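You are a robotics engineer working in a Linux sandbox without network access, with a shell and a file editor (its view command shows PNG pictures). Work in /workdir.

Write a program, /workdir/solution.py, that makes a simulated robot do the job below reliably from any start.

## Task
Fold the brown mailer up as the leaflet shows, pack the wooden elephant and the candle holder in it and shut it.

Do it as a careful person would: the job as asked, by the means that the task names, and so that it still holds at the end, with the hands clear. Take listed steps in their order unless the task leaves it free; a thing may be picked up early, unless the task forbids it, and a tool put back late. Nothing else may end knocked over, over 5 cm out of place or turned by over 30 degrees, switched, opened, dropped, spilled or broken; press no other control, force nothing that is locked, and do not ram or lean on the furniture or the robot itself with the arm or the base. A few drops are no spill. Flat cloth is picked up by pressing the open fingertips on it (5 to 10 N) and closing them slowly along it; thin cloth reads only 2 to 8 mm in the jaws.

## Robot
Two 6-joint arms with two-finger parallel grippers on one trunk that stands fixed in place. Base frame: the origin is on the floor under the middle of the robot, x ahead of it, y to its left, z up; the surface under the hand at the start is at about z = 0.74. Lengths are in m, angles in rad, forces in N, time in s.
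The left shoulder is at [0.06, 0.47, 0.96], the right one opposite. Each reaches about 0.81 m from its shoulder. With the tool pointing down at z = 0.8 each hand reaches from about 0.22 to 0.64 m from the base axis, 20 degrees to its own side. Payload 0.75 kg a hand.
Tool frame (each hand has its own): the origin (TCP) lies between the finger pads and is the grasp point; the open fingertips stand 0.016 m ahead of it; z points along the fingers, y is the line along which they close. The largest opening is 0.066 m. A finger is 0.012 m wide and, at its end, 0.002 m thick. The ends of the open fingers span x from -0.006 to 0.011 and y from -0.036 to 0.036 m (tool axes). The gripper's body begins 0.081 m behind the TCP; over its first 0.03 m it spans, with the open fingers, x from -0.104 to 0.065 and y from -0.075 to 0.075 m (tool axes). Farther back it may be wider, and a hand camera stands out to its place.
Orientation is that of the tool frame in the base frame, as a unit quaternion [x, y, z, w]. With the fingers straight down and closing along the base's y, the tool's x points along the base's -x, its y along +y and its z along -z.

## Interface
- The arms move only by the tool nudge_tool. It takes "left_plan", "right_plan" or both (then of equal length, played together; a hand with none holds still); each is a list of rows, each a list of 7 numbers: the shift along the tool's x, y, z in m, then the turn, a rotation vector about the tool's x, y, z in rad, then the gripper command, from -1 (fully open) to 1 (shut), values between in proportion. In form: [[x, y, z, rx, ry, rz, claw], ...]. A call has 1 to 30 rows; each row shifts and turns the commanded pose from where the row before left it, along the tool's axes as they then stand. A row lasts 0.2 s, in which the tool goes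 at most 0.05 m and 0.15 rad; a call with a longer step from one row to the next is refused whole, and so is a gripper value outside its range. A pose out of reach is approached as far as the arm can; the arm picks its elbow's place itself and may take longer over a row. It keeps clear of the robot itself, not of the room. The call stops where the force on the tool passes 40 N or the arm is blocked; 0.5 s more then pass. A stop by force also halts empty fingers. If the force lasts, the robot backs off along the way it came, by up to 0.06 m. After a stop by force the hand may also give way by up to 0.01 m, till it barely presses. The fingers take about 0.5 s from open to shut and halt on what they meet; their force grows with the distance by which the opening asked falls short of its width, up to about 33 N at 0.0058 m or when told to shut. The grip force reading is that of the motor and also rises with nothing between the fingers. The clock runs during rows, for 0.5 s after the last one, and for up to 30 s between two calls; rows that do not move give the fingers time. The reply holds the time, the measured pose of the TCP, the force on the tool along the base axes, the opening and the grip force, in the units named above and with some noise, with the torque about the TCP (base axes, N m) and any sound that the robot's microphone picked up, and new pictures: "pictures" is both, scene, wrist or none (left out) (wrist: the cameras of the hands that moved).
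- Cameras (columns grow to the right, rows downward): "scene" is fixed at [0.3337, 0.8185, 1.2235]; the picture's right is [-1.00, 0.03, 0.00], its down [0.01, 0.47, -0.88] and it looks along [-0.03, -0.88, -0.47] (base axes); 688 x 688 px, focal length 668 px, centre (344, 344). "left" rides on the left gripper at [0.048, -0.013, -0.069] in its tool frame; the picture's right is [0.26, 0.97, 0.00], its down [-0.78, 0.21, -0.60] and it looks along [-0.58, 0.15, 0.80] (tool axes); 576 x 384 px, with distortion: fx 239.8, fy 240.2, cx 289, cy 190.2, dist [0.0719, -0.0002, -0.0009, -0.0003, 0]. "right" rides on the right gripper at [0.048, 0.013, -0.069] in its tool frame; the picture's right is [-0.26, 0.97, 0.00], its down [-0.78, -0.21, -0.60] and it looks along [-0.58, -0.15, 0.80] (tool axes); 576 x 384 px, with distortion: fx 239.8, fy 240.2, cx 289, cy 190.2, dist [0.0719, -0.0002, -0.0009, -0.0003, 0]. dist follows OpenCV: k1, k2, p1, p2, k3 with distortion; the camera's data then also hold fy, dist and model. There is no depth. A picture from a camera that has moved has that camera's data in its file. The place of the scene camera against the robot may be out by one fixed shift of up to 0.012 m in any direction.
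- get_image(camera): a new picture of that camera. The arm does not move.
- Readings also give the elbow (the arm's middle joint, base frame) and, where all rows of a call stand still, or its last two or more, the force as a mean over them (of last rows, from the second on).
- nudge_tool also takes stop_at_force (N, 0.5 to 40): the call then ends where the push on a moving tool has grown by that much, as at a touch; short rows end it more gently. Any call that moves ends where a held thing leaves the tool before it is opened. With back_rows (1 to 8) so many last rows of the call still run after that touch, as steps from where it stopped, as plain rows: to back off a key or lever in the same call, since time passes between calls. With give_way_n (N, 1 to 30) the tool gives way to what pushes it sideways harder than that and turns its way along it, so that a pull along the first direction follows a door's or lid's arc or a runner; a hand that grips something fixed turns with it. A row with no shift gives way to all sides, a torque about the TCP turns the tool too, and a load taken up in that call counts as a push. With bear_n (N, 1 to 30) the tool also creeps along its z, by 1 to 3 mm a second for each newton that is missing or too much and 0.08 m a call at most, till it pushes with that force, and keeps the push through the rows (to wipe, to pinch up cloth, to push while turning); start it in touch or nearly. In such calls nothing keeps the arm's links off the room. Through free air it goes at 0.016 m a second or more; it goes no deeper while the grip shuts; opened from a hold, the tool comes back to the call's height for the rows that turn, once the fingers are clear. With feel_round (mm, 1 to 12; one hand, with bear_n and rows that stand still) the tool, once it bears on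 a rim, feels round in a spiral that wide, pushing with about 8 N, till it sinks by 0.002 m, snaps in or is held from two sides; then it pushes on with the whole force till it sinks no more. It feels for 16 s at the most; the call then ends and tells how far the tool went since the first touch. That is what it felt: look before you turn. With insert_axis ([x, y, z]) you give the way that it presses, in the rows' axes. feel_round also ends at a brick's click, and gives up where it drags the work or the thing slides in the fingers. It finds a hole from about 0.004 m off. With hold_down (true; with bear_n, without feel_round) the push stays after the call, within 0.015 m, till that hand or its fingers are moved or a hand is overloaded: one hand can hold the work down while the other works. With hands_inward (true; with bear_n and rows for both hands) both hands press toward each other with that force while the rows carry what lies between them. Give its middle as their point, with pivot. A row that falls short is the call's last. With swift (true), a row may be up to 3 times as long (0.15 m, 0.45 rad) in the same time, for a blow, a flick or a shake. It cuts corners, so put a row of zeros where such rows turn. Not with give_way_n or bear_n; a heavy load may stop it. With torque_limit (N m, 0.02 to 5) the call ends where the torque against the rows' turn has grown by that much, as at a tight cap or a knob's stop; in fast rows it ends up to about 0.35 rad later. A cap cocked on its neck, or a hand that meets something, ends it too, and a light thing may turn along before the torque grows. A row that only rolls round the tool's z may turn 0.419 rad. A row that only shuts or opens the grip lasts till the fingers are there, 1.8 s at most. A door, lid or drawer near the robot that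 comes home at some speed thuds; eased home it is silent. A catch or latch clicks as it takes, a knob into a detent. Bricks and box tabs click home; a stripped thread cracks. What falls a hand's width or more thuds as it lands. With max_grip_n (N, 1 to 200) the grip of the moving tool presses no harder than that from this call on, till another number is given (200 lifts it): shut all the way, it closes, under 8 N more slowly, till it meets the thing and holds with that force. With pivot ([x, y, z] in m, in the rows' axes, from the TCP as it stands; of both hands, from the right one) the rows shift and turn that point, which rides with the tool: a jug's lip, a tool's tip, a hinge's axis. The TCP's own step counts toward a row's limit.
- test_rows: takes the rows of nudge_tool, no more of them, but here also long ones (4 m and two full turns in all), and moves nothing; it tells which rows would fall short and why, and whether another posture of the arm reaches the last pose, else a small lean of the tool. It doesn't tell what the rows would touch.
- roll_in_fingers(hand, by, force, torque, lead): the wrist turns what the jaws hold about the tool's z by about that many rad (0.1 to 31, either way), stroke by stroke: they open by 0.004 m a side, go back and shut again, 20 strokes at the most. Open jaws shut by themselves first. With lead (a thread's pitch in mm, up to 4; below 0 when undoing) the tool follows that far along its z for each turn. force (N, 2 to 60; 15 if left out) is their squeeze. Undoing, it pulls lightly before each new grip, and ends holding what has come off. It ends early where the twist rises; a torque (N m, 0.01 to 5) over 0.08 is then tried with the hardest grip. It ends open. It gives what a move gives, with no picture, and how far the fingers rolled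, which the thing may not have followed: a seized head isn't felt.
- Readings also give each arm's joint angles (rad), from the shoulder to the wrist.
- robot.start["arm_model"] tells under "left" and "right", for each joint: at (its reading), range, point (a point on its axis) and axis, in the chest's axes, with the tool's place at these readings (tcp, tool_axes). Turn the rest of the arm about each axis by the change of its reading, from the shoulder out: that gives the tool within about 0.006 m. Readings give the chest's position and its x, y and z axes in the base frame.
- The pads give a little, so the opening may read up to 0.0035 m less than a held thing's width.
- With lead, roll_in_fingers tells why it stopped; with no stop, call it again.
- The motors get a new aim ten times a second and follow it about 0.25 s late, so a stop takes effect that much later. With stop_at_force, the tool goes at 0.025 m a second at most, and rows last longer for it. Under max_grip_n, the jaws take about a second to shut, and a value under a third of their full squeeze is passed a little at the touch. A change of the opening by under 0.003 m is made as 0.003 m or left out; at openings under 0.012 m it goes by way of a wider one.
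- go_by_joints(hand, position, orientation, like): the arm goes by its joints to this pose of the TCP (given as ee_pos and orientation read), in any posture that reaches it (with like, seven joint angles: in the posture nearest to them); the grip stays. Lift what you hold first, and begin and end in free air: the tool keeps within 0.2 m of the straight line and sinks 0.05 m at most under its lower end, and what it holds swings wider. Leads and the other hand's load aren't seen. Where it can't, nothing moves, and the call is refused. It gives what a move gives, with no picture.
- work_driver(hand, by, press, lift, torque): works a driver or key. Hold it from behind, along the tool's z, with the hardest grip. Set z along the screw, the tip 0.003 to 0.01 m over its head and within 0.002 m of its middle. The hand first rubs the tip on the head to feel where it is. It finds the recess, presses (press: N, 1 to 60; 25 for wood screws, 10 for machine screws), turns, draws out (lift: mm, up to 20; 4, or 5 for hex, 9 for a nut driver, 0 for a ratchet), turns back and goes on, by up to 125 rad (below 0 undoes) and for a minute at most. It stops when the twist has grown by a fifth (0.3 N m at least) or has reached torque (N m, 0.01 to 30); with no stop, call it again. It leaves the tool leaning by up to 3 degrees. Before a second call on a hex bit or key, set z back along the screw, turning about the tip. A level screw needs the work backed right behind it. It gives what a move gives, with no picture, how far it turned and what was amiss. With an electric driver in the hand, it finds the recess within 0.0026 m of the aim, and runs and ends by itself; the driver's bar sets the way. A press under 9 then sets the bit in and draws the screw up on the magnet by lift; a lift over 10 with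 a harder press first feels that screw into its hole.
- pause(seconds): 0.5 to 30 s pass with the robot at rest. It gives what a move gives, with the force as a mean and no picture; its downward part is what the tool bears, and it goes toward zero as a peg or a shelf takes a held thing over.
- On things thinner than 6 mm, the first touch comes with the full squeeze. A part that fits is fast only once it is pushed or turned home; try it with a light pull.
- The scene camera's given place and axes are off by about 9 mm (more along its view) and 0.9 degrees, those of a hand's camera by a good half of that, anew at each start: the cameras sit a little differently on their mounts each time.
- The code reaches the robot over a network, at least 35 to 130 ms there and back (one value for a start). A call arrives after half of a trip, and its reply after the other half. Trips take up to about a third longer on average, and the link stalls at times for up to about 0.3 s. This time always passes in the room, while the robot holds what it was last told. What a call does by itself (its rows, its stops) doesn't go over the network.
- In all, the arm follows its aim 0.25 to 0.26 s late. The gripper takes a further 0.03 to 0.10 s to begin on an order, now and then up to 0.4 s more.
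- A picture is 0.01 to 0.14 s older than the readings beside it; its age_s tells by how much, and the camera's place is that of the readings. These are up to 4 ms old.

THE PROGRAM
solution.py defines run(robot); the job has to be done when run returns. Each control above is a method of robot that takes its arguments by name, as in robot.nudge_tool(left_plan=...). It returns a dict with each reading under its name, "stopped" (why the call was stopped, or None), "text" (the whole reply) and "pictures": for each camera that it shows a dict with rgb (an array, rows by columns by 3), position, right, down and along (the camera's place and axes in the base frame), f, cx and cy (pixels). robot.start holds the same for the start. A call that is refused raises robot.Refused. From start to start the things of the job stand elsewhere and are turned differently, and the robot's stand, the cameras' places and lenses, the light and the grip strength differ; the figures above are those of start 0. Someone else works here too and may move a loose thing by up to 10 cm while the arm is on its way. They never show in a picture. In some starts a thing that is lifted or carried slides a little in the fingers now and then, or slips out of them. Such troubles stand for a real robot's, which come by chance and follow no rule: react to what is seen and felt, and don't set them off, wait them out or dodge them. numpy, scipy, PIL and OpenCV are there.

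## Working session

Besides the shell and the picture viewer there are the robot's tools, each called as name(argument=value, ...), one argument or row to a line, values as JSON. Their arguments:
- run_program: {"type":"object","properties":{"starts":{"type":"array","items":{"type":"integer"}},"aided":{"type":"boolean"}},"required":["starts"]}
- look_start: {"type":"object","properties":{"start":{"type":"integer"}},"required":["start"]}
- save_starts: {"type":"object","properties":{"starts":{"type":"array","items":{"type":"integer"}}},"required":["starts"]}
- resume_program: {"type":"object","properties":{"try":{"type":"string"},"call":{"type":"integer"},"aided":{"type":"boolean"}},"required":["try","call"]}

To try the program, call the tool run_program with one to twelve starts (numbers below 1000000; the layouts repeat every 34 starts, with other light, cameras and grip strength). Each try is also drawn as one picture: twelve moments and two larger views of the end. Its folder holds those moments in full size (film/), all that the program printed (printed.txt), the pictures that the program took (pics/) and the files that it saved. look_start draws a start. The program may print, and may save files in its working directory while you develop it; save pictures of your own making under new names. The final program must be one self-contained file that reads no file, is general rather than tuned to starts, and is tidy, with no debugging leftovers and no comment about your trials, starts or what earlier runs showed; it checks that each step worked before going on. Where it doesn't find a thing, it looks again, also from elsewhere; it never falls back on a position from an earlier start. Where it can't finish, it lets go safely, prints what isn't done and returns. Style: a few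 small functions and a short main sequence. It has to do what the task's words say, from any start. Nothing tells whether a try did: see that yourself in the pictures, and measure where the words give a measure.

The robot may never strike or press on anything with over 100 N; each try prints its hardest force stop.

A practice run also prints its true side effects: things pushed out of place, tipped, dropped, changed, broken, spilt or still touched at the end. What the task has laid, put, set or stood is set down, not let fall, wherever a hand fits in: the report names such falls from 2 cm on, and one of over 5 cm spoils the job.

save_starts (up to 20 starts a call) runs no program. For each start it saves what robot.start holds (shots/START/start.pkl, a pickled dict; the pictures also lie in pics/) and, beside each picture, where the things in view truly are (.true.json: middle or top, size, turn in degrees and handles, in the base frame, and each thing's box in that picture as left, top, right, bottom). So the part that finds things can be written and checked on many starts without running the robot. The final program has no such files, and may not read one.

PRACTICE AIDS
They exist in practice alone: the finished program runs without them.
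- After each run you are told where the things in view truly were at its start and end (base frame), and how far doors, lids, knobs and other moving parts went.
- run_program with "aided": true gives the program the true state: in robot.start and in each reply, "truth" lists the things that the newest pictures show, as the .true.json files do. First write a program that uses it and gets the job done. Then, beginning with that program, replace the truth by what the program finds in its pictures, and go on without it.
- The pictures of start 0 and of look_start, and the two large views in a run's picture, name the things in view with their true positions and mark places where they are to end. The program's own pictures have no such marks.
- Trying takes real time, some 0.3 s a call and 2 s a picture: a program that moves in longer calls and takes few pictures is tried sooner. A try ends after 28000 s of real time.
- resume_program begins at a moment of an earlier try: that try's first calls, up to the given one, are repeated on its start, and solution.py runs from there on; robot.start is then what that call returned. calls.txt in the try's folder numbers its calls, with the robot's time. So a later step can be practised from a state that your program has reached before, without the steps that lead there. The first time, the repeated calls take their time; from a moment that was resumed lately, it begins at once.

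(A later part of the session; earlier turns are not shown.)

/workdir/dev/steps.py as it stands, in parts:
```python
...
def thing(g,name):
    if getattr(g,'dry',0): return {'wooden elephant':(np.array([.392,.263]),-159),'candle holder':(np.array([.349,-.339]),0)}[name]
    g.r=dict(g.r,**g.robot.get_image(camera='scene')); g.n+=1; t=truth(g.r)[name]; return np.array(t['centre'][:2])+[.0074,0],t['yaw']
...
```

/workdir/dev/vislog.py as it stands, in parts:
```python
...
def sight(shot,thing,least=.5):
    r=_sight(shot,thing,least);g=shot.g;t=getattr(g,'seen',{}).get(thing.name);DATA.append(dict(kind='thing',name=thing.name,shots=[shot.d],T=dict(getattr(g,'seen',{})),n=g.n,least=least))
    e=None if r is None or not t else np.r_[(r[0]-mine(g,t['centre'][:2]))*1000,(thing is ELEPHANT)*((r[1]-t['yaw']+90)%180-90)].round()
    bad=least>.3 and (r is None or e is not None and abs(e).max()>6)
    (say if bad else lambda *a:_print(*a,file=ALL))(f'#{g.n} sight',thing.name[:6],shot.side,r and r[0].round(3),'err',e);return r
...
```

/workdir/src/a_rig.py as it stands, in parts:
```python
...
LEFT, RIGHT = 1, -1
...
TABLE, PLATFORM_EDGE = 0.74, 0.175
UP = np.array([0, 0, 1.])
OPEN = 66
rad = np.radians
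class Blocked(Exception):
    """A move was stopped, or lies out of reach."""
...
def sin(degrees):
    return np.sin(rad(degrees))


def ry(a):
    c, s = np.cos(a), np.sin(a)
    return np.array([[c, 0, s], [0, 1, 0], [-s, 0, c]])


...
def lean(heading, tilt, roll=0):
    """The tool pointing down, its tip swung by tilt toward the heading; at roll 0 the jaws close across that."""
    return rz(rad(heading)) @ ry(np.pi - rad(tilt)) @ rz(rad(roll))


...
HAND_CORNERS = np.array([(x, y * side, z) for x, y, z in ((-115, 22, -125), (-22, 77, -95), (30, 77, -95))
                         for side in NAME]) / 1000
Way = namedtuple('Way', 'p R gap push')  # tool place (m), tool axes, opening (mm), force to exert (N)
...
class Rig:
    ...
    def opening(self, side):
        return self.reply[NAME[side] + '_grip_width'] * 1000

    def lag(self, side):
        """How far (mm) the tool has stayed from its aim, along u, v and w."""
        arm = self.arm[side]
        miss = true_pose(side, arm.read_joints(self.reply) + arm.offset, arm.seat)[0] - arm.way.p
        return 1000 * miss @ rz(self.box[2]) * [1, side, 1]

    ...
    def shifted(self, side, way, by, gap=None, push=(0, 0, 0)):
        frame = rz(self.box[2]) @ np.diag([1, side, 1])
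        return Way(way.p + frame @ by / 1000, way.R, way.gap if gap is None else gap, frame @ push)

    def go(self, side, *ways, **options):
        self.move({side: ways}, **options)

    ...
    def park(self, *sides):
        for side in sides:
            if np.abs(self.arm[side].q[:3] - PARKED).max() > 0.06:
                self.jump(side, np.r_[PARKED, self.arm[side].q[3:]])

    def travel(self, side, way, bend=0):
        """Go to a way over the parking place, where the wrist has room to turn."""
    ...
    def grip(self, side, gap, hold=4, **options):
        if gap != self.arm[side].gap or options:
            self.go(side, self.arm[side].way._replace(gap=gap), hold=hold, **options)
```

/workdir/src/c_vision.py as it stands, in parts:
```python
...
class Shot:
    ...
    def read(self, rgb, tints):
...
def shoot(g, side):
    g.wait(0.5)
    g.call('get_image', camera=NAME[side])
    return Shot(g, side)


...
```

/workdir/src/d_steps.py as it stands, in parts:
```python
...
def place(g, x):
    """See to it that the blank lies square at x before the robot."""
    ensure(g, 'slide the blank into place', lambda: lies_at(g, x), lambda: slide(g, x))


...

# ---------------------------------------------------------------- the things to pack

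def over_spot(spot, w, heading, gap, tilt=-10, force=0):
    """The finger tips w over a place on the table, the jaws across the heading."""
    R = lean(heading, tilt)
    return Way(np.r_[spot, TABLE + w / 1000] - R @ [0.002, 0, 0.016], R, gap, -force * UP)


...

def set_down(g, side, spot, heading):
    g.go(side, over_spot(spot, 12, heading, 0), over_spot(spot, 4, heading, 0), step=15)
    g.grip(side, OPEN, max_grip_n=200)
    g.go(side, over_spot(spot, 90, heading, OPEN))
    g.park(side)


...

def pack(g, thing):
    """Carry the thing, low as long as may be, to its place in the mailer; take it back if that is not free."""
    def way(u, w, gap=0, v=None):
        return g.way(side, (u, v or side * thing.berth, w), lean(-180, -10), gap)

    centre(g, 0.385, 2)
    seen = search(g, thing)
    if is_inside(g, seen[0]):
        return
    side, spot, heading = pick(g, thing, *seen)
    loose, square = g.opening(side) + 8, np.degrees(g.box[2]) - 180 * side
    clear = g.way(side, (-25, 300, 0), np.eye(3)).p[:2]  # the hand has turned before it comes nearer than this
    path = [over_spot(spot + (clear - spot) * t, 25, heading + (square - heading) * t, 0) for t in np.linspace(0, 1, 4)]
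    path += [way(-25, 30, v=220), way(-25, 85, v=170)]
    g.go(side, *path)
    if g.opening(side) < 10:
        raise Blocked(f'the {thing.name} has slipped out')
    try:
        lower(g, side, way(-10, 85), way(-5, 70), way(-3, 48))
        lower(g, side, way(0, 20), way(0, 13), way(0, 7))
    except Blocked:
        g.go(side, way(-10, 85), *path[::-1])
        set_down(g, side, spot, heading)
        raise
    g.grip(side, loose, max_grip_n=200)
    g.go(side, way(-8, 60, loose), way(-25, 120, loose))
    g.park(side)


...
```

```bash
cd /workdir; cat src/b_model.py; sed -n 1,348p src/c_vision.py
```

```text
# ---------------------------------------------------------------- the mailer's shape

Panel = namedtuple('Panel', 'parent hinge out outline')  # a point of its hinge, and the direction away from that
FRONT, BACK, LID, TUCK = 'front wall', 'back wall', 'lid', 'tuck flap'
FRONT_EAR, BACK_EAR, WING = 'front ear', 'back ear', 'lid wing'
OUTER, TOP, INNER = 'outer wall', 'wall top', 'inner wall'


def part(side, kind):
    return f'{NAME[side]} {kind}'


def cut_blank():
    """The panels of the flat blank, each after the one that it hangs on; outlines run clockwise."""
    def whole(half):
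        return np.array(half + [(u, -v) for u, v in half[::-1]], float)

    front = [(-111, 0), (-113, 7), (-120, 11), (-120, 90), (-59, 90)]
    tuck = [(234.6, 77), (266, 77), (281.5, 72.5), (288, 62), (290, 52)]
    panels = {'floor': Panel(None, None, None, whole([(-59, 93.3), (59, 93.3)])),
              FRONT: Panel('floor', (-59, 0), (-1, 0), whole(front)),
              BACK: Panel('floor', (59, 0), (1, 0), whole([(59, 90), (120, 90)])),
              LID: Panel(BACK, (120, 0), (1, 0), whole([(120, 82), (234.6, 82)])),
              TUCK: Panel(LID, (234.6, 0), (1, 0), whole(tuck))}
    ear = [(62, 90), (62, 144), (101, 144), (116, 120), (118.5, 90)]
    wing = [(122.5, 82), (122.5, 86), (128.5, 100), (141, 114), (156, 126), (170, 133), (210, 133), (228, 82)]
    for side in NAME:
        for kind, parent, outline in (
                (FRONT_EAR, FRONT, [(-u, v) for u, v in ear[::-1]]), (BACK_EAR, BACK, ear), (WING, LID, wing),
                (OUTER, 'floor', [(-60, 93.3), (-60, 154.3), (60, 154.3), (60, 93.3)]),
                (TOP, part(side, OUTER), [(-58, 154.3), (-58, 161.1), (58, 161.1), (58, 154.3)]),
                (INNER, part(side, TOP), [(-57, 161.1), (-53, 220.5), (53, 220.5), (57, 161.1)])):
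            outline = np.array(outline[::side], float) * [1, side]
            panels[part(side, kind)] = Panel(parent, (0, outline[0, 1]), (0, side), outline)
    return panels


PANELS = cut_blank()


def folded(fold):
    """For each panel, the turn and shift that take it from the flat blank's middle plane to its place."""
    places = {'floor': (np.eye(3), 1.5 * UP)}
    for name, panel in list(PANELS.items())[1:]:
        R, t = places[panel.parent]
        hinge = np.array([*panel.hinge, 0.])
        Q = turn_by(np.array([panel.out[1], -panel.out[0], 0]) * rad(fold.get(name, 0)))
        places[name] = R @ Q, t + R @ (hinge - Q @ hinge)
    return places


def on_panel(fold, name, point):
    R, t = folded(fold)[name]
    return R @ point + t


# ---------------------------------------------------------------- pictures

class Shot:
    """A picture in which card is told from the table by its redness, with its camera's place and axes."""

    def __init__(self, g, side):
        arm, lens = g.arm[side], g.reply['pictures'][NAME[side]]
        p, R = arm.read_pose(g.reply)
        axes = Rotation.from_matrix(np.column_stack([lens[k] for k in ('right', 'down', 'along')])).as_matrix()
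        self.side, self.q, self.eye = side, arm.read_joints(g.reply), (R.T @ (lens['position'] - p), R.T @ axes)
        fx, fy = lens['f'], lens.get('fy', lens['f'])
        self.K = np.array([[fx, 0, lens['cx'] - 0.5], [0, fy, lens['cy'] - 0.5], [0, 0, 1]])
        self.mount_on(arm.errors())
        self.read(cv2.undistort(lens['rgb'], self.K, np.array(lens.get('dist', np.zeros(5)), float)), arm.tints)

    def mount_on(self, errors):
        offset, seat, mount = errors.reshape(3, 6)
        p, R = true_pose(self.side, self.q + offset, seat)
        self.C, self.R = p + R @ (self.eye[0] + mount[:3]), R @ turn_by(mount[3:]) @ self.eye[1]

    def read(self, rgb, tints):
        log = np.log(cv2.GaussianBlur(rgb.astype('f4'), (0, 0), 0.8) + 4)
        pixels = np.dstack(np.mgrid[:rgb.shape[0], :rgb.shape[1]][::-1])
        x, y = np.moveaxis(self.cast(pixels, 0), 2, 0)
        self.on_table = (x > 0.1) & (x < 0.7) & (abs(y) < 0.7)
        middle = self.on_table & (x > 0.2) & (x < 0.52)
        middle = middle if middle.sum() > 2000 else np.ones_like(middle)
        self.light = log[..., 1] - np.percentile(log[..., 1][middle], 90)
        red = log[..., 0] - log[..., 1]
        counts, levels = np.histogram(red[middle & (self.light > -0.6) & (rgb[..., 0] < 240)], 100, (-0.15, 0.35))
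        counts = np.sqrt(np.convolve(counts, np.hanning(9), 'same'))
        tints.append(levels[np.argmax(counts[:-14] + 0.75 * counts[14:])])  # the lower of two peaks
        self.red = red - median_low(tints) - np.clip(tints[-1] - median_low(tints), -0.01, 0.01)
        self.teal = log[..., 1:].min(2) - log[..., 0] > 0.15
        excess = self.red - np.clip(0.025 - 0.058 * self.light, 0.035, 0.085)  # the table, too, is redder in shade
        known = (self.light > np.where(excess > 0, -1.6, -0.85)) & ~self.teal
        known = cv2.morphologyEx(known.astype('u1'), cv2.MORPH_OPEN, np.ones((3, 3)))
        known = cv2.morphologyEx(known, cv2.MORPH_CLOSE, np.ones((5, 5)))
        self.known = cv2.erode(known, np.ones((5, 5)), borderValue=0)
        self.card = np.clip(excess / 0.025, -1, 1) * self.known
        self.small = cv2.resize(self.card.astype('f4'), None, fx=0.5, fy=0.5, interpolation=cv2.INTER_AREA)

    def project(self, points):
        seen = (points - self.C) @ self.R @ self.K.T
        return seen[..., :2] / np.maximum(seen[..., 2:], 0.02)

    def cast(self, pixels, height):
        """Where the rays of these pixels come down to that height (mm) over the table."""
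        rays = (pixels - self.K[:2, 2]) / self.K.diagonal()[:2] @ self.R.T[:2] + self.R[:, 2]
        return self.C[:2] + rays[..., :2] * (TABLE + height / 1000 - self.C[2]) / np.minimum(rays[..., 2:], -1e-3)


def sample(image, pixels):
    return map_coordinates(image, [pixels[..., 1], pixels[..., 0]], order=1, output=float)


def shoot(g, side):
    g.wait(0.5)
    g.call('get_image', camera=NAME[side])
    return Shot(g, side)


def shoot_from(g, side, *views):
    """Pictures of a hand's camera from these places (x, y, height in mm), with the tool's heading and tilt."""
    shots = []
    for x, y, height, heading, tilt in views:
        R = lean(heading * side, tilt)
        way = Way(np.array([x, y * side, height]) / 1000 + TABLE * UP + R @ [-0.048, 0, 0.069], R, OPEN, None)
        if shots:
            g.jump(side, g.arm[side].posture(way, 1))
        else:
            g.travel(side, way, 1)
        shots.append(shoot(g, side))
    g.park(side)
    return shots


# ---------------------------------------------------------------- fitting the mailer to pictures

HINGES = list(PANELS)[1:]
MOST = {LID: 93, part(LEFT, OUTER): 93, part(RIGHT, OUTER): 93}  # where other panels stop them
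ARM_ERRORS = np.array([25, 15, 15, 40, 40, 40, 6, 6, 6, 15, 15, 0, 4, 4, 4, 7, 7, 7]) / 1000  # their likely sizes
SHOT_ERRORS = np.array([0.6, 0.6, 0.6, 2, 2, 2]) / 1000


def trace_rims():
    """Points along every panel's outline with their outward normals, and the half planes of each panel's hull."""
    rims, hulls = [], np.tile([0, 0, -1e3], (len(PANELS), 12, 1))
    for i, panel in enumerate(PANELS.values()):
        for a, b in zip(panel.outline, np.roll(panel.outline, -1, 0)):
            length = np.linalg.norm(b - a)
            d = (b - a) / max(length, 1e-6)
            rims += [(*(a + d * t), -d[1], d[0], i) for t in np.arange(3, length - 2, 4)]
        planes = np.unique(ConvexHull(panel.outline).equations, axis=0)
        hulls[i, :len(planes)] = planes
    rims = np.array(rims)
    return np.c_[rims[:, :2], 0 * rims[:, 0]], np.c_[rims[:, 2:4], 0 * rims[:, 0]], rims[:, 4].astype(int), hulls


RIM, RIM_OUT, RIM_PANEL, HULLS = trace_rims()


def posed(box, places):
    """The axes and the origin of each panel in the base frame."""
    R, t = (np.array(x) for x in zip(*places.values()))
    return rz(box[2]) @ R, t @ rz(box[2]).T / 1000 + [box[0], box[1], TABLE]


def carried(pose, panel, points):
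    return np.einsum('nij,nj->ni', pose[0][panel], points) / 1000 + pose[1][panel]


def edges(shot, pose, chosen=slice(None)):
    """The rim points that show: panel, place on it, pixel, outward direction there, and whether card lies behind."""
    R, t = pose
    panel, rim, out = RIM_PANEL[chosen], RIM[chosen], RIM_OUT[chosen]
    eye = np.einsum('pji,pj->pi', R, shot.C - t) * 1000
    across = np.cross(np.cross(UP, out), eye[panel] - rim)
    across *= (np.sign((across * out).sum(1)) / (np.linalg.norm(across, axis=1) + 1e-9))[:, None]
    rim = rim + 1.5 * np.sign(across[:, 2:]) * UP
    beyond = carried(pose, panel, rim + 2.5 * across)
    rays = (beyond - shot.C) @ R * 1000
    share = -eye[:, 2:] / (rays[..., 2] + 1e-9)
    hits = eye[:, None, :2] + share[..., None] * rays[..., :2]
    hit = ((hits @ HULLS[..., :2].transpose(0, 2, 1) + HULLS[:, None, :, 2]).max(2) < 1) & (share > 0)
    depth = np.where(hit, (share - 1) * np.linalg.norm(rays[0], axis=1), np.inf).min(0)
    pixel = shot.project(carried(pose, panel, rim))
    normal = shot.project(beyond) - pixel
    normal /= np.linalg.norm(normal, axis=1, keepdims=True) + 1e-9
    shows = (depth > 10) & (sample(shot.known, pixel) > 0.5) & ((beyond - shot.C) @ shot.R[:, 2] > 0.03)
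    return panel[shows], rim[shows], pixel[shows], normal[shows], np.isfinite(depth[shows])


def edge_strength(shot, pixel, normal, inner, steps):
    """How much each step (pixels) outward from each point looks like the card's edge, from 0 to about 1."""
    def profile(image, shift):
        return sample(image, pixel[:, None] + (steps + shift)[:, None] * normal[:, None])

    shade = np.tanh(np.abs(profile(shot.light, -1) - profile(shot.light, 1)) / 0.25)
    colour = (profile(shot.card, -1.5) - profile(shot.card, 1.5)) / 2
    return np.where(inner[:, None], shade, colour) * (profile(shot.known, -2) * profile(shot.known, 2) > 0.9)


def cover(shots, pose):
    """Card pixels less table pixels within the mailer's outline."""
    corners = [panel.outline @ R.T[:2] / 1000 + t for panel, R, t in zip(PANELS.values(), *pose)]
    cuts, corners, total = np.cumsum([len(c) for c in corners])[:-1], np.vstack(corners), 0
    for shot in shots:
        mask = np.zeros(shot.small.shape, 'u1')
        for outline in np.split(((shot.project(corners) - 0.5) * 8).astype('i4'), cuts):
            cv2.fillPoly(mask, [outline], 1, shift=4)
        total += 4 * cv2.sumElems(cv2.copyTo(shot.small, mask))[0]
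    return total


def match(shots, box, fold):
    pose = posed(box, folded(fold))
    total = cover(shots, pose)
    for shot in shots:
        _, _, pixel, normal, inner = edges(shot, pose)
        total += 10 * (edge_strength(shot, pixel, normal, inner, np.arange(-2, 2.1)).max(1) - 0.4).sum()
    return total


def shift_to_fit(shots, box, fold, size):
    """Step the mailer's pose, in ever smaller steps from that size (m), to where it covers the most card."""
    places = folded(fold)
    best = cover(shots, posed(box, places))
    while size > 0.001:
        tries = box + np.vstack([np.eye(3), -np.eye(3)]) * size * [1, 1, 6]
        scores = [cover(shots, posed(b, places)) for b in tries]
        if max(scores) > best:
            box, best = tries[np.argmax(scores)], max(scores)
        else:
            size /= 2
    return box


def scan_table(shots, fold):
    """The mailer's pose, wherever it lies before the robot."""
    places = folded(fold)
    grid = np.mgrid[0.18:0.5:0.04, -0.24:0.25:0.04, -1:1.1:0.25].reshape(3, -1).T
    best = grid[np.argsort([cover(shots, posed(box, places)) for box in grid])[-5:]]
    return max((shift_to_fit(shots, box, fold, 0.02) for box in best), key=lambda box: cover(shots, posed(box, places)))


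def scan_hinges(shots, box, fold, hinges, cost=1):
    """Swing each of these hinges in turn to where it matches best, at that cost for each degree."""
    fold = dict(fold)
    for span, step in (170, 6), (12, 2):
        box = shift_to_fit(shots, box, fold, 0.004)
        for hinge in hinges:
            now = fold[hinge]
            swings = np.arange(-span // step, span // step + 1) * step
            tries = [a for a in now + swings if -45 < a < MOST.get(hinge, 135)]
            fold[hinge] = max(tries, key=lambda a: match(shots, box, {**fold, hinge: a}) - cost * abs(a - now))
    return box, fold


def edge_errors(shot, state, reach, free):
    """How far (pixels) the edges lie from where the state puts them, with weights, and its change with the state."""
    def pose_at(z):
        shot.mount_on(z[-18:])
        return posed(z[:3], folded(dict(zip(HINGES, z[3:]))))

    panel, rim, pixel, normal, inner = edges(shot, pose_at(state))
    steps = np.arange(-reach, reach + 0.01, 0.25)
    strength = edge_strength(shot, pixel, normal, inner, steps)
    strength = np.maximum(strength - 0.8 * strength.max(1, keepdims=True), 0) * (strength > 0.35)
    found = strength.any(1)
    strength *= np.abs(steps - steps[strength.argmax(1)][:, None]) < 3
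    errors = strength @ steps / (strength.sum(1) + 1e-9)
    weights = found * np.where(inner, 0.1, 0.5) / (1 + (errors / max(1, reach / 3)) ** 2)
    slopes = np.zeros((len(pixel), len(state)))
    for i in np.flatnonzero(free):
        pose = pose_at(state + 1e-5 * np.eye(len(state))[i])
        slopes[:, i] = ((shot.project(carried(pose, panel, rim)) - pixel) * normal).sum(1) / 1e-5
    pose_at(state)
    return errors, weights, slopes, (found & (abs(errors) < 2))[~inner]


def fit_edges(g, shots, hinge_slack, arm_slack=0, reaches=(10, 8, 6, 4, 3, 3)):
    """Fit pose, hinges and, if they are given slack, the arms' errors to the edges; gives the share of edges found."""
    x = np.r_[g.box, [g.fold[h] for h in HINGES], g.arm[LEFT].errors(), g.arm[RIGHT].errors(), np.zeros(6 * len(shots))]
    slack = np.r_[0.03, 0.03, 0.2, hinge_slack, np.tile(arm_slack * ARM_ERRORS, 2), np.tile(SHOT_ERRORS, len(shots))]
    unit, shared = np.eye(len(x)), 3 + len(HINGES)
    likely = np.r_[x[:shared], np.zeros(len(x) - shared)]
    for reach in reaches:
        A, b, found = unit.copy(), np.divide(likely - x, slack, out=0 * x, where=slack > 0), []
        for i, shot in enumerate(shots):
            own = np.vstack([unit[:shared], unit[shared + 18 * (shot.side == RIGHT):][:18]])
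            own[-6:] += unit[shared + 36 + 6 * i:][:6]
            errors, weights, slopes, near = edge_errors(shot, own @ x, reach, own @ slack)
            J = slopes @ own * slack
            A, b = A + J.T * weights @ J, b + J.T * weights @ errors
            found += near.tolist()
        x += slack * np.linalg.solve(A, b)
    g.box, g.fold = x[:3], dict(zip(HINGES, x[3:shared]))
    if arm_slack:
        for side, errors in zip(NAME, x[shared:shared + 36].reshape(2, 18)):
            g.arm[side].recalibrate(errors)
    return sum(found) / max(len(found), 60)


def fit_hinges(g, moved):
    return fit_edges(g, g.shots, [0 if hinge in g.locked else 10 if hinge in moved else 1.5 for hinge in HINGES])


def fit_expected(g, box, fold, expected):
    """Find the mailer near that pose, whether or not the hinges have moved as expected."""
    folds = [fold, {**fold, **expected}][:1 + bool(expected)]
    states = [scan_hinges(g.shots, box, fold, expected) for fold in folds]
    g.box, g.fold = max(states, key=lambda state: match(g.shots, *state))
    return fit_hinges(g, expected)


def fit_others(g, expected):
    """Find the flaps that have been moved unawares."""
    fold = g.fold
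    flaps = [hinge for hinge in HINGES
             if hinge not in g.locked and (hinge in expected or not hinge.endswith((TOP, INNER)))]
    g.box, g.fold = scan_hinges(g.shots, g.box, fold, flaps, 3)
    return fit_hinges(g, [hinge for hinge in flaps if hinge in expected or g.fold[hinge] != fold[hinge]])


def look(g, expected=None):
    """Update the mailer's pose and hinge angles from fresh pictures, and take more where they don't agree with it."""
    free, x = [side for side in NAME if side != g.holder], np.clip(1000 * g.box[0] + 15, 300, 390)
    beside, before = (x, 195, 290, -92, 3), (250, 150, 320, -48, 3)
    high, low = (300, 240, 400, -75, 8), (x - 30, 260, 170, -85, 22)
    expected = {hinge: angle for hinge, angle in (expected or {}).items() if hinge not in g.locked}
    box, fold, g.shots = g.box, g.fold, []
    first = (beside, low) if expected.get(LID, 0) > 80 else (beside, before)[:3 - len(free)]
    for views, enough in (first, 0.72), ((high, before), 0.6):
        for side in free:
            g.shots += shoot_from(g, side, *views)
        found = fit_expected(g, box, fold, expected)
        if found < 0.6:
            found = fit_expected(g, scan_table(g.shots[-3:], {**fold, **expected}), fold, expected)
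        if found < 0.8:
            found = fit_others(g, expected)
        if found > enough:
            return
    raise Unfinished('find the mailer')


def survey(g):
    """Find the flat blank, and learn from its outline how far each hand truly is from where it is read."""
    views = ((330, 110, 300, -95, 8), (330, 200, 290, -92, 3), (250, 150, 320, -48, 3), (290, 80, 230, -10, -20),
             (270, 60, 190, -50, -15), (300, 200, 170, -90, 30), (380, 60, 220, -130, 0), (290, 20, 170, -55, 10),
             (380, 170, 190, -125, 30), (290, 190, 190, -55, 32))
    g.park(LEFT, RIGHT)
    for _ in range(3):
        shots = shoot_from(g, LEFT, *views) + shoot_from(g, RIGHT, *views)
        g.box = shift_to_fit(shots, scan_table(shots[:2] + shots[len(views):][:2], g.fold), g.fold, 0.01)
        if fit_edges(g, shots, np.zeros(len(HINGES)), 1, (30, 25, 20, 15, 10, 6, 4, 3, 3)) > 0.75:
            return
        for arm in g.arm.values():
            arm.recalibrate(np.zeros(18))
    raise Unfinished('find the flat mailer')


# ---------------------------------------------------------------- finding the things to pack

# Size and width in the jaws (mm), the turn from the outline's main axis to the body's, and the place (v) in the mailer.
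Thing = namedtuple('Thing', 'name size grip skew berth')
HOLDER = Thing('candle holder', (53, 53, 20), (45, 58), 0, -29)
ELEPHANT = Thing('wooden elephant', (86, 52, 17), (18, 56), 12, 35)
THINGS = HOLDER, ELEPHANT


def sight(shot, thing, least=0.5):
    """The thing's middle and heading, if at least that share of it shows, by its colour, over the table."""
    colour = shot.teal & (shot.light > -2.2) if thing is HOLDER else (shot.red > 0.27) & (shot.light + shot.red > -1)
    mask = cv2.morphologyEx((colour & shot.on_table).astype('u1'), cv2.MORPH_OPEN, np.ones((2, 2)), anchor=(0, 0))
    count, labels = cv2.connectedComponents(cv2.dilate(mask, np.ones((7, 7))))
    sizes = np.bincount(labels[mask > 0], minlength=count)
    if sizes.max() < 40:
        return None
    points = shot.cast(np.argwhere((labels == sizes.argmax()) & colour)[:, ::-1], thing.size[2] / 2)
    longest = np.linalg.eigh(np.cov(points.T))[1][:, 1]
    heading = np.degrees(np.arctan2(longest[1], longest[0])) + thing.skew
    axes = rz(rad(heading))[:2, :2]
    low, high = (points @ axes).min(0), (points @ axes).max(0)
    if not least < np.prod((high - low) * 1000 / thing.size[:2]) < 2.2:
        return None
    return axes @ (low + high) / 2, heading


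def search(g, thing):
    """Look over the table, beginning on the side where the thing belongs, until it shows."""
    first = np.sign(thing.berth)
    for view in (340, 470, 380, -90, -12), (340, 220, 380, -90, -8), (380, 330, 380, 0, -28), (280, 100, 380, -30, -10):
        for side in first, -first:
            seen = side != g.holder and sight(shoot_from(g, side, view)[0], thing)
            if seen:
                return seen
    raise Unfinished(f'find the {thing.name}')


def is_inside(g, spot):
    return np.all(np.abs((spot - g.box[:2]) @ rz(g.box[2])[:2, :2]) < [0.05, 0.075])


def is_packed(g, thing):
    return any(seen and is_inside(g, seen[0]) for seen in (sight(shot, thing, 0.2) for shot in g.shots))
```

```bash
cd /workdir; cat dev/e4.py dev/mk.sh dev/drypick.py; cat dev/sum.sh; ls runs | tail -12
```

```text
def main(g):
    def el():
        t=truth(g.reply).get('wooden elephant');return t and (np.round(np.array(t['centre'])*1000),t['yaw'],t.get('tilt'))
    side=LEFT;spot=np.array([.251,.398]);axis=-121
    def see(spot,axis):
        g.go(side,over_spot(spot,90,axis,OPEN),hold=2);shot=shoot(g,side);s=sight(shot,ELEPHANT)
        m=((shot.red>0.27)&(shot.light+shot.red>-1)&shot.on_table).astype('u1');D=cv2.distanceTransform(cv2.morphologyEx(m,cv2.MORPH_CLOSE,np.ones((5,5))),cv2.DIST_L2,3)
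        core=shot.cast(np.argwhere(D>.8*D.max())[:,::-1].mean(0),17)
        say('seen',s[0].round(3),round(s[1]),'core',core.round(3),el());return s[0],axis+(s[1]-axis+90)%180-90,core
    g.travel(side,over_spot(spot,90,axis,OPEN))
    for use_core,gap,f,d,tilt in (0,10,4,1,8),(1,10,4,-1,8),(1,10,8,1,8),(1,0,8,-1,8),(1,10,2,1,8),(1,10,6,1,20):
        spot,axis,core=see(spot,axis);at=core if use_core else spot
        way=lambda at,w,force=0:over_spot(at,w,-150,gap,tilt,force)
        g.go(side,way(at,90),way(at,40),way(at,24));g.go(side,way(at,16,f/2),way(at,16,f),hold=3)
        say('variant',use_core,gap,f,d,tilt,'lag',g.lag(side).round(),g.reply['left_wrist_force'],el())
        for k in 1,2:
            g.go(side,way(at+[d*.015*k,0],16,f),step=5);say('   ',k,g.lag(side).round(),g.reply['left_wrist_force'],el())
        g.go(side,way(at+[d*.03,0],22),way(at+[d*.03,0],90))
        spot=spot+[d*.015,0]
#!/bin/bash
# mk.sh [run call] : builds solution.py with dev hooks (dev/extra.py names the extra hook files); with run/call resumes dev/e4.py main
cd /workdir; cat src/a_rig.py src/b_model.py src/c_vision.py src/d_steps.py dev/hook.py $(cat dev/extra.txt) > solution.py
if [ -n "$1" ]; then python - >> solution.py <<P
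import pickle,glob,base64
L=pickle.load(open(sorted(glob.glob('runs/$1*'))[0]+'/log.pkl','rb'));print('STATE=%r'%base64.b64encode([r for r in L if r['n']==$2][-1]['state']).decode())
P
cat dev/e4.py >> solution.py; else echo STATE=None >> solution.py; fi
# kinematic dry run of set_aside and pack over the places that a thing may be moved to
import sys;sys.argv=['x','none'];exec(open('/workdir/dev/dry2.py').read())
FULL=False;starts={}
for L in range(34):
    T={t['name']:t for f in glob.glob(f'shots/{L}/pics/*.true.json') for t in json.load(open(f))['things']}
    for t in THINGS: starts.setdefault(t.name,[]).append(T[t.name]['centre'][:2])
for k,v in starts.items(): print(k,np.min(v,0),np.max(v,0))
_dt=drag_thing
def drag_thing(g,side,spot,goal,*h):
    _dt(g,side,spot,goal,*h);k=next(iter(g.things));g.things[k]=(goal,g.things[k][1])
rng=np.random.default_rng(0);bad=0
for i in range(300):
    G=g=Rig(Fake(0));g.n=0;g.held=46;g.park(1,-1);t=THINGS[i%2];packing=i%4>1;g.box=np.array([.385,0,0])
    base=np.array([.33,.45*np.sign(t.berth)]) if packing else np.array(starts[t.name][rng.integers(34)])
    a=rng.uniform(0,6.28);spot=base+rng.uniform(.07,.1)*np.array([np.cos(a),np.sin(a)]);yaw=rng.uniform(-180,180);spot=np.array([rng.uniform(.33,.42),np.sign(t.berth)*rng.uniform(.12,.25)]) if packing and i%12>7 else spot;g.locked={FRONT:90} if packing else {};g.things={t.name:(spot,yaw)};g.layout=(t.name[:6],packing,*spot.round(2).tolist(),round(yaw))
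    try: pack(g,t) if packing else set_aside(g,t,(spot,yaw))
    except Blocked as e:
        import traceback;print(g.layout,e,[f'{f.name}:{f.lineno}' for f in traceback.extract_tb(e.__traceback__)][1:4])
for k,v in worst.items(): print(*k[0],k[1],v)
#!/bin/bash
# sum.sh run : unusual lines only
for d in /workdir/runs/$1*; do echo "== ${d##*/}"; grep -v 'left the tool' $d/out.txt | grep -v 'look q\(8[2-9]\|9[0-9]\|100\) [^/]*$' | grep -v 'crease_back.*B=14\|heard: click, click\|look q[89].* r\?l\?[a-z]*=.*[lr]t=9[0-9]/8[78]\|look q[89][0-9] 3[56]. -\?[0-9] -\?[0-9]   [lr]w=[89]./9.$\|^real time\|folded, packed' | cut -c1-200; done
090_start106
090_start118
090_start121
091_start106
091_start118
091_start121
092_start118
093_start106
094_start106
095_start106
096_start106
097_start106
```

```bash
cd /workdir; cat dev/dry2.py; timeout 500 python dev/drypick.py 2>&1 | tail -60
```

```text
# kinematic dry run over layouts: reach, joint limits, platform, hands
import sys,os,pickle,json,glob,numpy as np
from scipy.spatial import cKDTree
os.chdir('/workdir');exec(''.join(open(f'src/{f}.py').read() for f in('a_rig','b_model','c_vision','d_steps')))
_c=open('dev/check.py').read();fk=lambda h,q,full=False:chain(h,q);SIDE={1:1,-1:-1};unit=lambda v:v/np.linalg.norm(v);exec(_c[:_c.index('def paneldist')])
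class Fake:
    Refused=KeyboardInterrupt
    def __init__(s,n): s.start=pickle.load(open(f'shots/{n}/start.pkl','rb'))
def call(g,tool,**kw):
    g.n+=1;r=dict(stopped=None,text='',pictures={})
    for s,a in g.arm.items():
        p,R=tool_pose(s,a.q);r.update({a.name+'_ee_pos':p,a.name+'_orientation':Rotation.from_matrix(R).as_quat(),a.name+'_joint angles':np.insert(a.q,2,0),a.name+'_grip_width':max(a.gap,g.held)/1000})
    g.reply=r;return ''
Rig.call=call
worst={}
def check(g,s,q,gap,other):
    f=sys._getframe(1);names=[]
    while f: names.append((f.f_code.co_name,f.f_lineno));f=f.f_back
    tag=[n for n in names if n[0] not in('aims','move','go','braced','jump','park','travel','grip','<lambda>')][0]
    W=handpts(s,q,1-gap/33)
    def note(k,d,lim):
        if d<lim and d<worst.get((tag,NAME[s][0]+k),(99,))[0]: worst[tag,NAME[s][0]+k]=(round(d),g.layout)
    [note(f'.limit{j+1}'+'-+'[int(q[j]>JOINT_RANGE[j].mean())],np.degrees(min(q[j]-JOINT_RANGE[j,0],JOINT_RANGE[j,1]-q[j])),12) for j in range(6)];note('.elbow',np.degrees(q[2]-ELBOW_BEND),20)
    for k,P in W.items(): note('.'+k+'/plat',np.hypot(np.maximum(P[:,0]-175,0),np.maximum(P[:,2]-830,0)).min(),12)
    if other is not None: note('.hands',cKDTree(np.vstack(list(W.values()))).query(np.vstack(list(handpts(-s,other.q,1-other.gap/33).values())),distance_upper_bound=30)[0].min(),20)
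_aims=Arm.aims;_jump=Rig.jump
def aims(a,way,count):
    r=_aims(a,way,count);check(G,a.side,a.q,way.gap,G.arm[-a.side] if FULL else None);return r
def jump(g,s,q,splits=3):
    q0=g.arm[s].q;_jump(g,s,q)
    for t in(.5,.75,1): check(g,s,q0+(q-q0)*t,g.arm[s].gap,g.arm[-s] if FULL else None)
Arm.aims=aims;Rig.jump=jump;shoot=lambda g,side=0:None
fit_expected=lambda g,box,fold,w:(g.fold.update(w),1)[1];fit_edges=lambda *a:1;scan_table=lambda *a:G.box;shift_to_fit=lambda *a:G.box
_search,_ensure,_look=search,ensure,look
def ensure(g,what,done,action,w=None):
    def act():
        g.held=46 if 'aside' in what else 2
        if 'draw' in what or 'slide' in what: g.slides+=1
        try: action()
        except Blocked as e:
            import traceback;print('layout',g.layout,what,e,[f'{f.name}:{f.lineno}' for f in traceback.extract_tb(e.__traceback__)][1:4]);g.park(1,-1)
        if 'aside' in what: g.things[what[8:-6]]=(np.array([.31,.45*np.sign(g.things[what[8:-6]][0][1])]),g.things[what[8:-6]][1])
        if 'pack' in what: g.packed.add(what[9:])
        g.clicks+=2;g.held=2
        if g.left==0: raise StopIteration
        if 'slide' not in what and 'draw' not in what:
            g.left-=1;g.steps+=1
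            if g.steps==g.when:
                a,r=g.rng.uniform(0,6.28),g.rng.uniform(.04,.1);g.box=g.box+[r*np.cos(a),r*np.sin(a),g.rng.uniform(-.45,.45)];g.layout=(g.layout,what,*(g.box*[1000,1000,57.3]).round().astype(int).tolist());g.left=1
    _ensure(g,what,done,act,w)
def search(g,t):
    g.held=46;return g.things[t.name]
sight=lambda s,t:G.things[t.name];is_packed=lambda g,t:t.name in g.packed
MODE=sys.argv[1]
for n in map(int,sys.argv[2:]):
    FULL=MODE=='full';L=n%34 if MODE!='shove' else 0;T={t['name']:t for f in glob.glob(f'shots/{L}/pics/*.true.json') for t in json.load(open(f))['things']}
    G=g=Rig(Fake(L));g.n=g.steps=g.slides=0;g.layout=n;g.held=0;g.packed=set();m=T['brown mailer'];g.box=np.array([*m['centre'][:2],rad(m['yaw']+90)]);g.things={t.name:(np.array(T[t.name]['centre'][:2]),T[t.name]['yaw']) for t in THINGS}
    g.rng=np.random.default_rng(n);g.when=2+n%20 if MODE=='shove' else -1;g.left=99
    try:
        if FULL: survey(g)
        else: g.park(1,-1)
        if MODE=='start': clear_table(g);place(g,.255);print(g.slides,end=' ');continue
        for st in clear_table,raise_front_and_back,fold_ears,fold_sides,pack_things,fold_lid_flaps,close_lid: st(g)
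        print('calls',g.n)
        if FULL:
            g.fold.update({LID:54,TUCK:57});shut(g);g.fold.update({LID:75,TUCK:95});shut(g);sight=lambda *a:None
            with suppress(Unfinished): _search(g,HOLDER)
    except StopIteration: pass
    except Unfinished as e: print('UNFINISHED',g.layout,e)
for k,v in worst.items(): print(*k[0],k[1],v)
candle holder [ 0.284 -0.397] [ 0.444 -0.206]
wooden elephant [0.288 0.196] [0.454 0.448]
lower 1168 r.finger/plat (4, ('candle', False, 0.21, -0.35, -88))
drag_thing 1179 r.finger/plat (1, ('candle', False, 0.21, -0.35, -88))
drag_thing 1177 l.limit6- (5, ('wooden', True, 0.28, 0.52, 63))
lower 1168 l.limit6- (3, ('wooden', True, 0.28, 0.52, 63))
drag_thing 1179 l.limit6- (3, ('wooden', True, 0.28, 0.52, 63))
drag_thing 1180 l.limit6- (6, ('wooden', True, 0.28, 0.52, 63))
drag_thing 1181 l.limit6- (7, ('wooden', True, 0.28, 0.52, 63))
drag_thing 1177 r.limit6- (12, ('candle', True, 0.25, -0.48, 129))
lower 1168 r.limit6- (9, ('candle', True, 0.25, -0.48, 129))
drag_thing 1179 r.limit6- (9, ('candle', True, 0.25, -0.48, 129))
drag_thing 1180 r.limit6- (12, ('candle', True, 0.25, -0.48, 129))
drag_thing 1179 l.finger/plat (11, ('wooden', False, 0.22, 0.24, -18))
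```

```bash
cd /workdir; cat dev/hook.py; cat dev/extra.txt; for f in $(cat dev/extra.txt); do echo "## $f"; cat $f; done; cat runs/091_start106/out.txt | tail -30 | cut -c1-220
```

```text
# ======== dev hooks
import pickle,sys,time,base64
np.set_printoptions(precision=4,suppress=True,linewidth=200)
OUT=open('out.txt','w');ALL=open('all.txt','w');LOG=[];DATA=[];T0=time.time()
def say(*a): _print(*a,file=OUT,flush=True);_print(*a,file=ALL,flush=True)
_print=print
def print(*a): say('>>',*a);_print(*a)
SHORT={'front wall':'F','back wall':'B','left front ear':'lfe','right front ear':'rfe','left back ear':'lbe','right back ear':'rbe','left outer wall':'lo','left wall top':'lt','left inner wall':'li','right outer wall':'ro','right wall top':'rt','right inner wall':'ri','lid':'lid','left lid wing':'lw','right lid wing':'rw','tuck flap':'tk'}
CENTRE={'front wall':(-89.5,0),'back wall':(89.6,0),'lid':(177.4,0),'tuck flap':(261.8,0)}
for s_ in NAME:
    for k_,(u_,v_) in {'outer wall':(0,123.9),'wall top':(0,157.8),'inner wall':(0,191.1),'back ear':(88.3,116),'front ear':(-88.4,116),'lid wing':(178.4,104.4)}.items(): CENTRE[part(s_,k_)]=(u_,v_*s_)
def truth(r): return {t['name'].replace('brown mailer ',''):t for t in r.get('truth',[])}
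def true_box(T,fold):
    A=[(0,0,0)] if 'brown mailer' in T else [];B=[T['brown mailer']['centre']] if A else []
    for k,c in CENTRE.items():
        ch=[k]
        while PANELS[ch[-1]].parent!='floor': ch.append(PANELS[ch[-1]].parent)
        if all(x in T for x in ch): A.append(on_panel(fold,k,(*c,0))/1000);B.append(T[k]['centre'])
    if len(A)<3: return np.array([*T['brown mailer']['centre'][:2],rad(T['brown mailer']['yaw']+90)])
    A=np.array(A)[:,:2]@[1,1j];B=np.array(B)[:,:2]@[1,1j];a=np.angle(((B-B.mean())*np.conj(A-A.mean())).sum());t=B.mean()-A.mean()*np.exp(1j*a);return np.array([t.real,t.imag,a])
def mine(g,p):
    x,y,a=g.warp;q=rz(a)[:2,:2]@(np.array(p[:2])-[.33,0])+[.33+x,y];return np.r_[q,p[2]+a] if len(p)>2 else q
_call=Rig.call
def call(g,tool,**kw):
    g.n=getattr(g,'n',0)+1;g.reply={k:v for k,v in g.reply.items() if k!='truth'}
    f=sys._getframe(1)
    while f.f_code.co_filename!=call.__code__.co_filename or f.f_code.co_name in('play','move','go','braced','jump','park','travel','grip','wait','shoot','shoot_from','<lambda>'): f=f.f_back
    tag=f'{f.f_code.co_name}:{f.f_lineno}'
    try: why=_call(g,tool,**kw)
    except g.robot.Refused as e: _print(f'#{g.n} {tag} refused',str(e)[:100],file=ALL);raise
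    r=g.reply;o=f'#{g.n} {tag}';big=0
    if tool=='get_image':
        g.seen=getattr(g,'seen',{});g.seen.update(truth(r))
    else:
        for s,a in g.arm.items():
            if a.name+'_plan' in kw:
                e=(true_pose(s,a.read_joints(r)+a.offset,a.seat)[0]-a.way.p)*1000;big=max(big,abs(e).max()*(len(kw[a.name+'_plan'])<30))
                o+=f" |{a.name[0]} e{e.round().astype(int)} F{np.round(r[a.name+'_wrist_force']).astype(int)} w{g.opening(s):.0f}"
        x=[l[:100] for l in r['text'].split('\n') if not l.startswith(('time','left_','right_','chest','left joints','right joints','stop'))]
        T=truth(r);now={SHORT[k]:round(T[k]['now']) for k in SHORT if k in T};old=getattr(g,'told',{});ch={k:v for k,v in now.items() if abs(v-old.get(k,0))>2};g.told=dict(old,**ch)
        o+=' '+why[:110]+' '.join(x)+' || '+' '.join(f'{k}={v}' for k,v in ch.items())
        say(o) if why or x or big>12 else _print(o,file=ALL,flush=True)
    LOG.append(dict(n=g.n,tag=tag,time=r.get('time'),reply={k:v for k,v in r.items() if k not in('pictures','text')}))
    return why
Rig.call=call
def keep(g,what):
    if LOG: LOG[-1]['state']=pickle.dumps({k:({s:dict(a.__dict__,way=tuple(a.way)) for s,a in v.items()} if k=='arm' else v) for k,v in g.__dict__.items() if k not in('robot','reply','shots','taken')})
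def foldline(f,old={}): return ' '.join(f'{SHORT[k]}={v:.0f}' for k,v in f.items() if abs(v-old.get(k,0))>2)
_run=run
def run(robot):
    try:
        if STATE:
            g=Rig(robot);d=pickle.loads(base64.b64decode(STATE))
            for s,a in d.pop('arm').items(): g.arm[s].__dict__.update(a,way=Way(*a['way']))
            g.__dict__.update(d);main(g)
        else: _run(robot)
    except Exception as e:
        import traceback; say(repr(e),[f.name+':'+str(f.lineno) for f in traceback.extract_tb(e.__traceback__)])
    say('real time %.0f'%(time.time()-T0),'sim',[r['time'] for r in LOG if r['time']][-1:]);pickle.dump(LOG,open('log.pkl','wb'));pickle.dump(DATA,open('data.pkl','wb'))
dev/vislog.py
## dev/vislog.py
_init=Shot.__init__;TAKEN=[]
def init(s,g,side):
    _init(s,g,side);lens=g.reply['pictures'][NAME.get(side,'scene')];d={k:v for k,v in s.__dict__.items() if k in('C','R','q','eye','side')};d['lens']={k:v for k,v in lens.items() if k!='rgb'};d['sum']=int(lens['rgb'][::16,::16].sum());TAKEN.append(d);s.d=d;s.g=g
Shot.__init__=init
_survey,_look,_sight,_fit=survey,look,sight,fit_edges;Q=[]
def fit_edges(*a):
    Q.append(_fit(*a));return Q[-1]
def survey(g):
    g.seen=truth(g.reply);TAKEN.clear();Q.clear();g.warp=np.zeros(3)
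    try: _survey(g)
    finally:
        T=dict(g.seen);DATA.append(dict(kind='survey',shots=list(TAKEN),T=T,n=g.n))
        if T: box0=true_box(T,g.fold);g.warp=np.r_[0,0,g.box[2]-box0[2]];g.warp[:2]=g.box[:2]-mine(g,box0)[:2]
        say('cal',np.round(Q,2),(g.box*[1000,1000,57.3]).round(1),'warp',(g.warp*[1000,1000,57.3]).round(1),*[np.degrees(g.arm[s].offset).round(1) for s in NAME]);keep(g,'cal')
def look(g,expected=None):
    g.seen={};TAKEN.clear();Q.clear();box,old=g.box,dict(g.fold)
    try: _look(g,expected)
    finally:
        T=dict(g.seen);w=expected or {};tf={**g.fold,**{k:T[k]['now'] for k in HINGES if k in T}}
        DATA.append(dict(kind='look',shots=list(TAKEN),T=T,n=g.n,watched=w,prior=(box,old),post=(g.box,dict(g.fold)),holder=g.holder))
        e=((g.box-mine(g,true_box(T,tf)))*[1000,1000,57.3]).round().astype(int) if 'brown mailer' in T else ''
        say(f'#{g.n} look','q'+','.join('%.0f'%(q*100) for q in Q),*(g.box*[1000,1000,57.3]).round().astype(int),f'E{e}' if len(e) and abs(e).max()>1 else '','tilt %d'%T['brown mailer']['tilt'] if T.get('brown mailer',{}).get('tilt',0)>1 else '',
            *[f'{SHORT[k]}={v:.0f}'+(f'/{tf[k]:.0f}' if abs(v-tf[k])>2.5 else '') for k,v in g.fold.items() if abs(v-tf[k])>6 or k in w and(abs(v-old[k])>2 or k==next(iter(w)))]);keep(g,'look')
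def sight(shot,thing,least=.5):
    r=_sight(shot,thing,least);g=shot.g;t=getattr(g,'seen',{}).get(thing.name);DATA.append(dict(kind='thing',name=thing.name,shots=[shot.d],T=dict(getattr(g,'seen',{})),n=g.n,least=least))
    e=None if r is None or not t else np.r_[(r[0]-mine(g,t['centre'][:2]))*1000,(thing is ELEPHANT)*((r[1]-t['yaw']+90)%180-90)].round()
    bad=least>.3 and (r is None or e is not None and abs(e).max()>6)
    (say if bad else lambda *a:_print(*a,file=ALL))(f'#{g.n} sight',thing.name[:6],shot.side,r and r[0].round(3),'err',e);return r
STAGES=((STAGES[0][0],survey),)+STAGES[1:]
#550 look q97 386 0 0   F=89
#556 roll_side:1131 |l e[-1  3 -1] F[ 0 -2  1] w16 stopped in row 4 (left hand): the held thing left the tool; the commanded pose is now the measured one || lfe=90 li=108
#574 look q96 384 3 1   lo=51 lt=79 li=16/65
#597 look q97 384 4 1   lbe=99/93 lo=51 lt=26 li=79/65
#609 roll_side:1138 |l e[-2  1 -3] F[-4  2 22] w0 heard: click, click || B=88 lt=88 li=93
#620 look q94 384 3 1   lo=82 lt=96/87 li=90/93
#633 look q89 385 3 1   F=90
#647 look q96 389 -2 0   F=90
#665 look q91 388 -2 0   ro=50 rt=51
#671 roll_side:1131 |r e[-3  1  1] F[2 4 0] w17 stopped in row 4 (right hand): the held thing left the tool; the commanded pose is now the measured one || rbe=90 rt=70 ri=106
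#675 roll_side:1135 |r e[-1  0  1] F[-10  -8  19] w9 heard: click, click || rt=80 ri=100
#689 look q89 390 -1 1   ro=82/90 rt=53/88 ri=132/92
#702 look q86 388 1 0   F=90
#731 look q85 388 1 0  
>> pack the wooden elephant: the wooden elephant is not in the fingers
#757 look q87 388 1 0  
#768 lower:1152 |l e[ 2 -1 11] F[ 2 -2  4] w66 left hand out of reach, approached as far as the arm can: row 6 (row 6: the arm would meet the robot || 
>> pack the wooden elephant: something is in the way
#781 look q85 388 1 0  
#792 lower:1152 |l e[ 0  0 11] F[0 1 4] w66 left hand out of reach, approached as far as the arm can: row 6 (row 6: the arm would meet the robot || 
>> pack the wooden elephant: something is in the way
#805 look q86 388 1 0  
#816 lower:1152 |l e[ 1  0 10] F[ 1 -3  4] w66 left hand out of reach, approached as far as the arm can: row 6 (row 6: the arm would meet the robot || 
>> pack the wooden elephant: something is in the way
#829 look q85 388 1 0  
#840 lower:1152 |l e[ 2 -1 11] F[ 2 -2  3] w66 left hand out of reach, approached as far as the arm can: row 6 (row 6: the arm would meet the robot || 
>> pack the wooden elephant: something is in the way
#853 look q86 388 1 0  
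>> Stopped (pack the wooden elephant). Not done: pack the things; fold the flaps of the lid; shut the lid
real time 2762 sim [1382.4]
```

```bash
cd /workdir; cp -r src src_097; python - <<'P'
import re
s=open('src/d_steps.py').read()
a=s.index('def over_spot(');b=s.index('def pack(g, thing):')
new='''def over_spot(spot, w, heading, gap, tilt=-10, force=0, slant=0):
    """The finger tips w over a place on the table, the jaws across the heading; slant leans the hand forward."""
    R = ry(rad(slant)) @ lean(heading, tilt)
    return Way(np.r_[spot, TABLE + w / 1000] - R @ [0.002, 0, 0.016], R, gap, -force * UP)


def meets_platform(way):
    return (way.p + HAND_CORNERS @ way.R.T)[:, 0].min() < PLATFORM_EDGE + 0.02


def lower(g, side, *ways):
    g.go(side, *ways)
    if np.linalg.norm(g.lag(side)) > 7:
        raise Blocked('something is in the way')


def make_room(g, side, spot):
    """Drag the thing out under the finger tips if the platform or the box leaves them no room; gives its place."""
    def way(at, w, force=0):
        return over_spot(at, w, heading * side, 10, tilt, force)

    if spot[0] < NEAREST_GRIP:
        goal, heading, tilt = spot + [0.04, 0], -155, 8
    elif g.locked and abs(spot[1]) < 0.27:
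        goal, heading, tilt = np.array([spot[0], 0.32 * side]), -180, -10
    else:
        return spot
    g.travel(side, way(spot, 130))
    lower(g, side, way(spot, 40), way(spot, 24))
    g.go(side, way(spot, 14, 2), way(spot, 14, 4), way(goal, 14, 4), step=7)
    g.go(side, way(goal, 22), way(goal, 130))
    g.park(side)
    return goal


def hover(g, side, thing, spot, axis):
    """Look at the thing from just above until it lies as last seen; gives its place and the heading to grip it by."""
    def along(near):
        return near + long * ((axis - near + 90) % 180 - 90)

    long = thing.size[0] > thing.size[1]
    heading = along(-40 * side)
    g.travel(side, over_spot(spot, 90, heading, OPEN))
    for _ in range(5):
        heading = along(heading)
        g.go(side, over_spot(spot, 90, heading, OPEN), hold=2)
        seen = sight(shoot(g, side), thing)
        if seen is None or seen[0][0] < NEAREST_GRIP - 0.005:
            raise Blocked(f'the {thing.name} is no longer there')
        moved, (spot, axis) = np.linalg.norm(seen[0] - spot), seen
        if moved < 0.004 and (not long or abs(sin(axis - heading)) < 0.12):
            break
    return spot, heading


def grasp(g, side, thing, *ways):
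    lower(g, side, *ways)
    g.grip(side, 0, hold=5, max_grip_n=15)
    if not thing.grip[0] < g.opening(side) < thing.grip[1]:
        raise Blocked(f'the {thing.name} is not in the fingers')


def set_down(g, side, way):
    g.go(side, g.shifted(side, way, (0, 0, 8)), way, step=15)
    g.grip(side, OPEN, max_grip_n=200)
    g.go(side, g.shifted(side, way, (0, 0, 86), OPEN))
    g.park(side)


def carry_aside(g, side):
    """Carry what the hand has just gripped, close over the table, out of the way of the folding."""
    held = g.arm[side].way
    g.go(side, g.shifted(side, held, (0, 0, 8)))
    set_down(g, side, held._replace(p=np.r_[ASIDE * [1, side], held.p[2]]))


def pick(g, thing, spot, axis):
    """Grip the thing, after fetching it from beside the platform if need be; gives the hand, place and heading."""
    side = LEFT if spot[1] > 0 else RIGHT
    spot, heading = hover(g, side, thing, make_room(g, side, spot), axis)
    if meets_platform(over_spot(spot, 0, heading, OPEN)):
        grasp(g, side, thing, *[over_spot(spot, w, heading, OPEN, 0, slant=8) for w in (70, 30, 20, 14, 8)])
        carry_aside(g, side)
        spot, heading = hover(g, side, thing, ASIDE * [1, side], heading)
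    grasp(g, side, thing, *[over_spot(spot, w, heading, OPEN) for w in (30, 20, 14, 9, 4)])
    return side, spot, heading


def set_aside(g, thing, seen):
    carry_aside(g, pick(g, thing, *seen)[0])


'''
s=s[:a]+new+s[b:]
s=s.replace("        set_down(g, side, spot, heading)\n","        set_down(g, side, over_spot(spot, 4, heading, 0))\n")
s=s.replace('''# ---------------------------------------------------------------- the things to pack

''','''# ---------------------------------------------------------------- the things to pack

ASIDE = np.array([0.38, 0.45])  # where a thing waits, on its own side of the table
NEAREST_GRIP = 0.24             # the least x at which the open fingers stay clear of the platform


''')
open('src/d_steps.py','w').write(s)
d=open('dev/drypick.py').read()
a=d.index('_dt=drag_thing');b=d.index('rng=')
d=d[:a]+'''_mr,_ca=make_room,carry_aside
def make_room(g,side,spot):
    r=_mr(g,side,spot);k=next(iter(g.things));g.things[k]=(r,g.things[k][1]);return r
def carry_aside(g,side):
    _ca(g,side);k=next(iter(g.things));g.things[k]=(ASIDE*[1,side],g.things[k][1])
'''+d[b:]
d=d.replace('np.array([.33,.45*','np.array([.38,.45*').replace('range(300)','range(600)')
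open('dev/drypick.py','w').write(d)
P
timeout 560 python dev/drypick.py 2>&1 | tail -40
```

```text
candle holder [ 0.284 -0.397] [ 0.444 -0.206]
wooden elephant [0.288 0.196] [0.454 0.448]
lower 1176 r.finger/plat (4, ('candle', False, 0.21, -0.35, -88))
make_room 1194 r.finger/plat (1, ('candle', False, 0.21, -0.35, -88))
make_room 1194 l.finger/plat (5, ('wooden', False, 0.21, 0.34, -125))
lower 1176 l.finger/plat (7, ('wooden', False, 0.21, 0.34, -125))
make_room 1192 l.limit6- (11, ('wooden', False, 0.22, 0.48, 73))
lower 1176 l.limit6- (8, ('wooden', False, 0.22, 0.48, 73))
make_room 1194 l.limit6- (7, ('wooden', False, 0.22, 0.48, 73))
make_room 1195 l.limit6- (9, ('wooden', False, 0.22, 0.48, 73))
make_room 1196 l.limit6- (12, ('wooden', False, 0.22, 0.48, 73))
```

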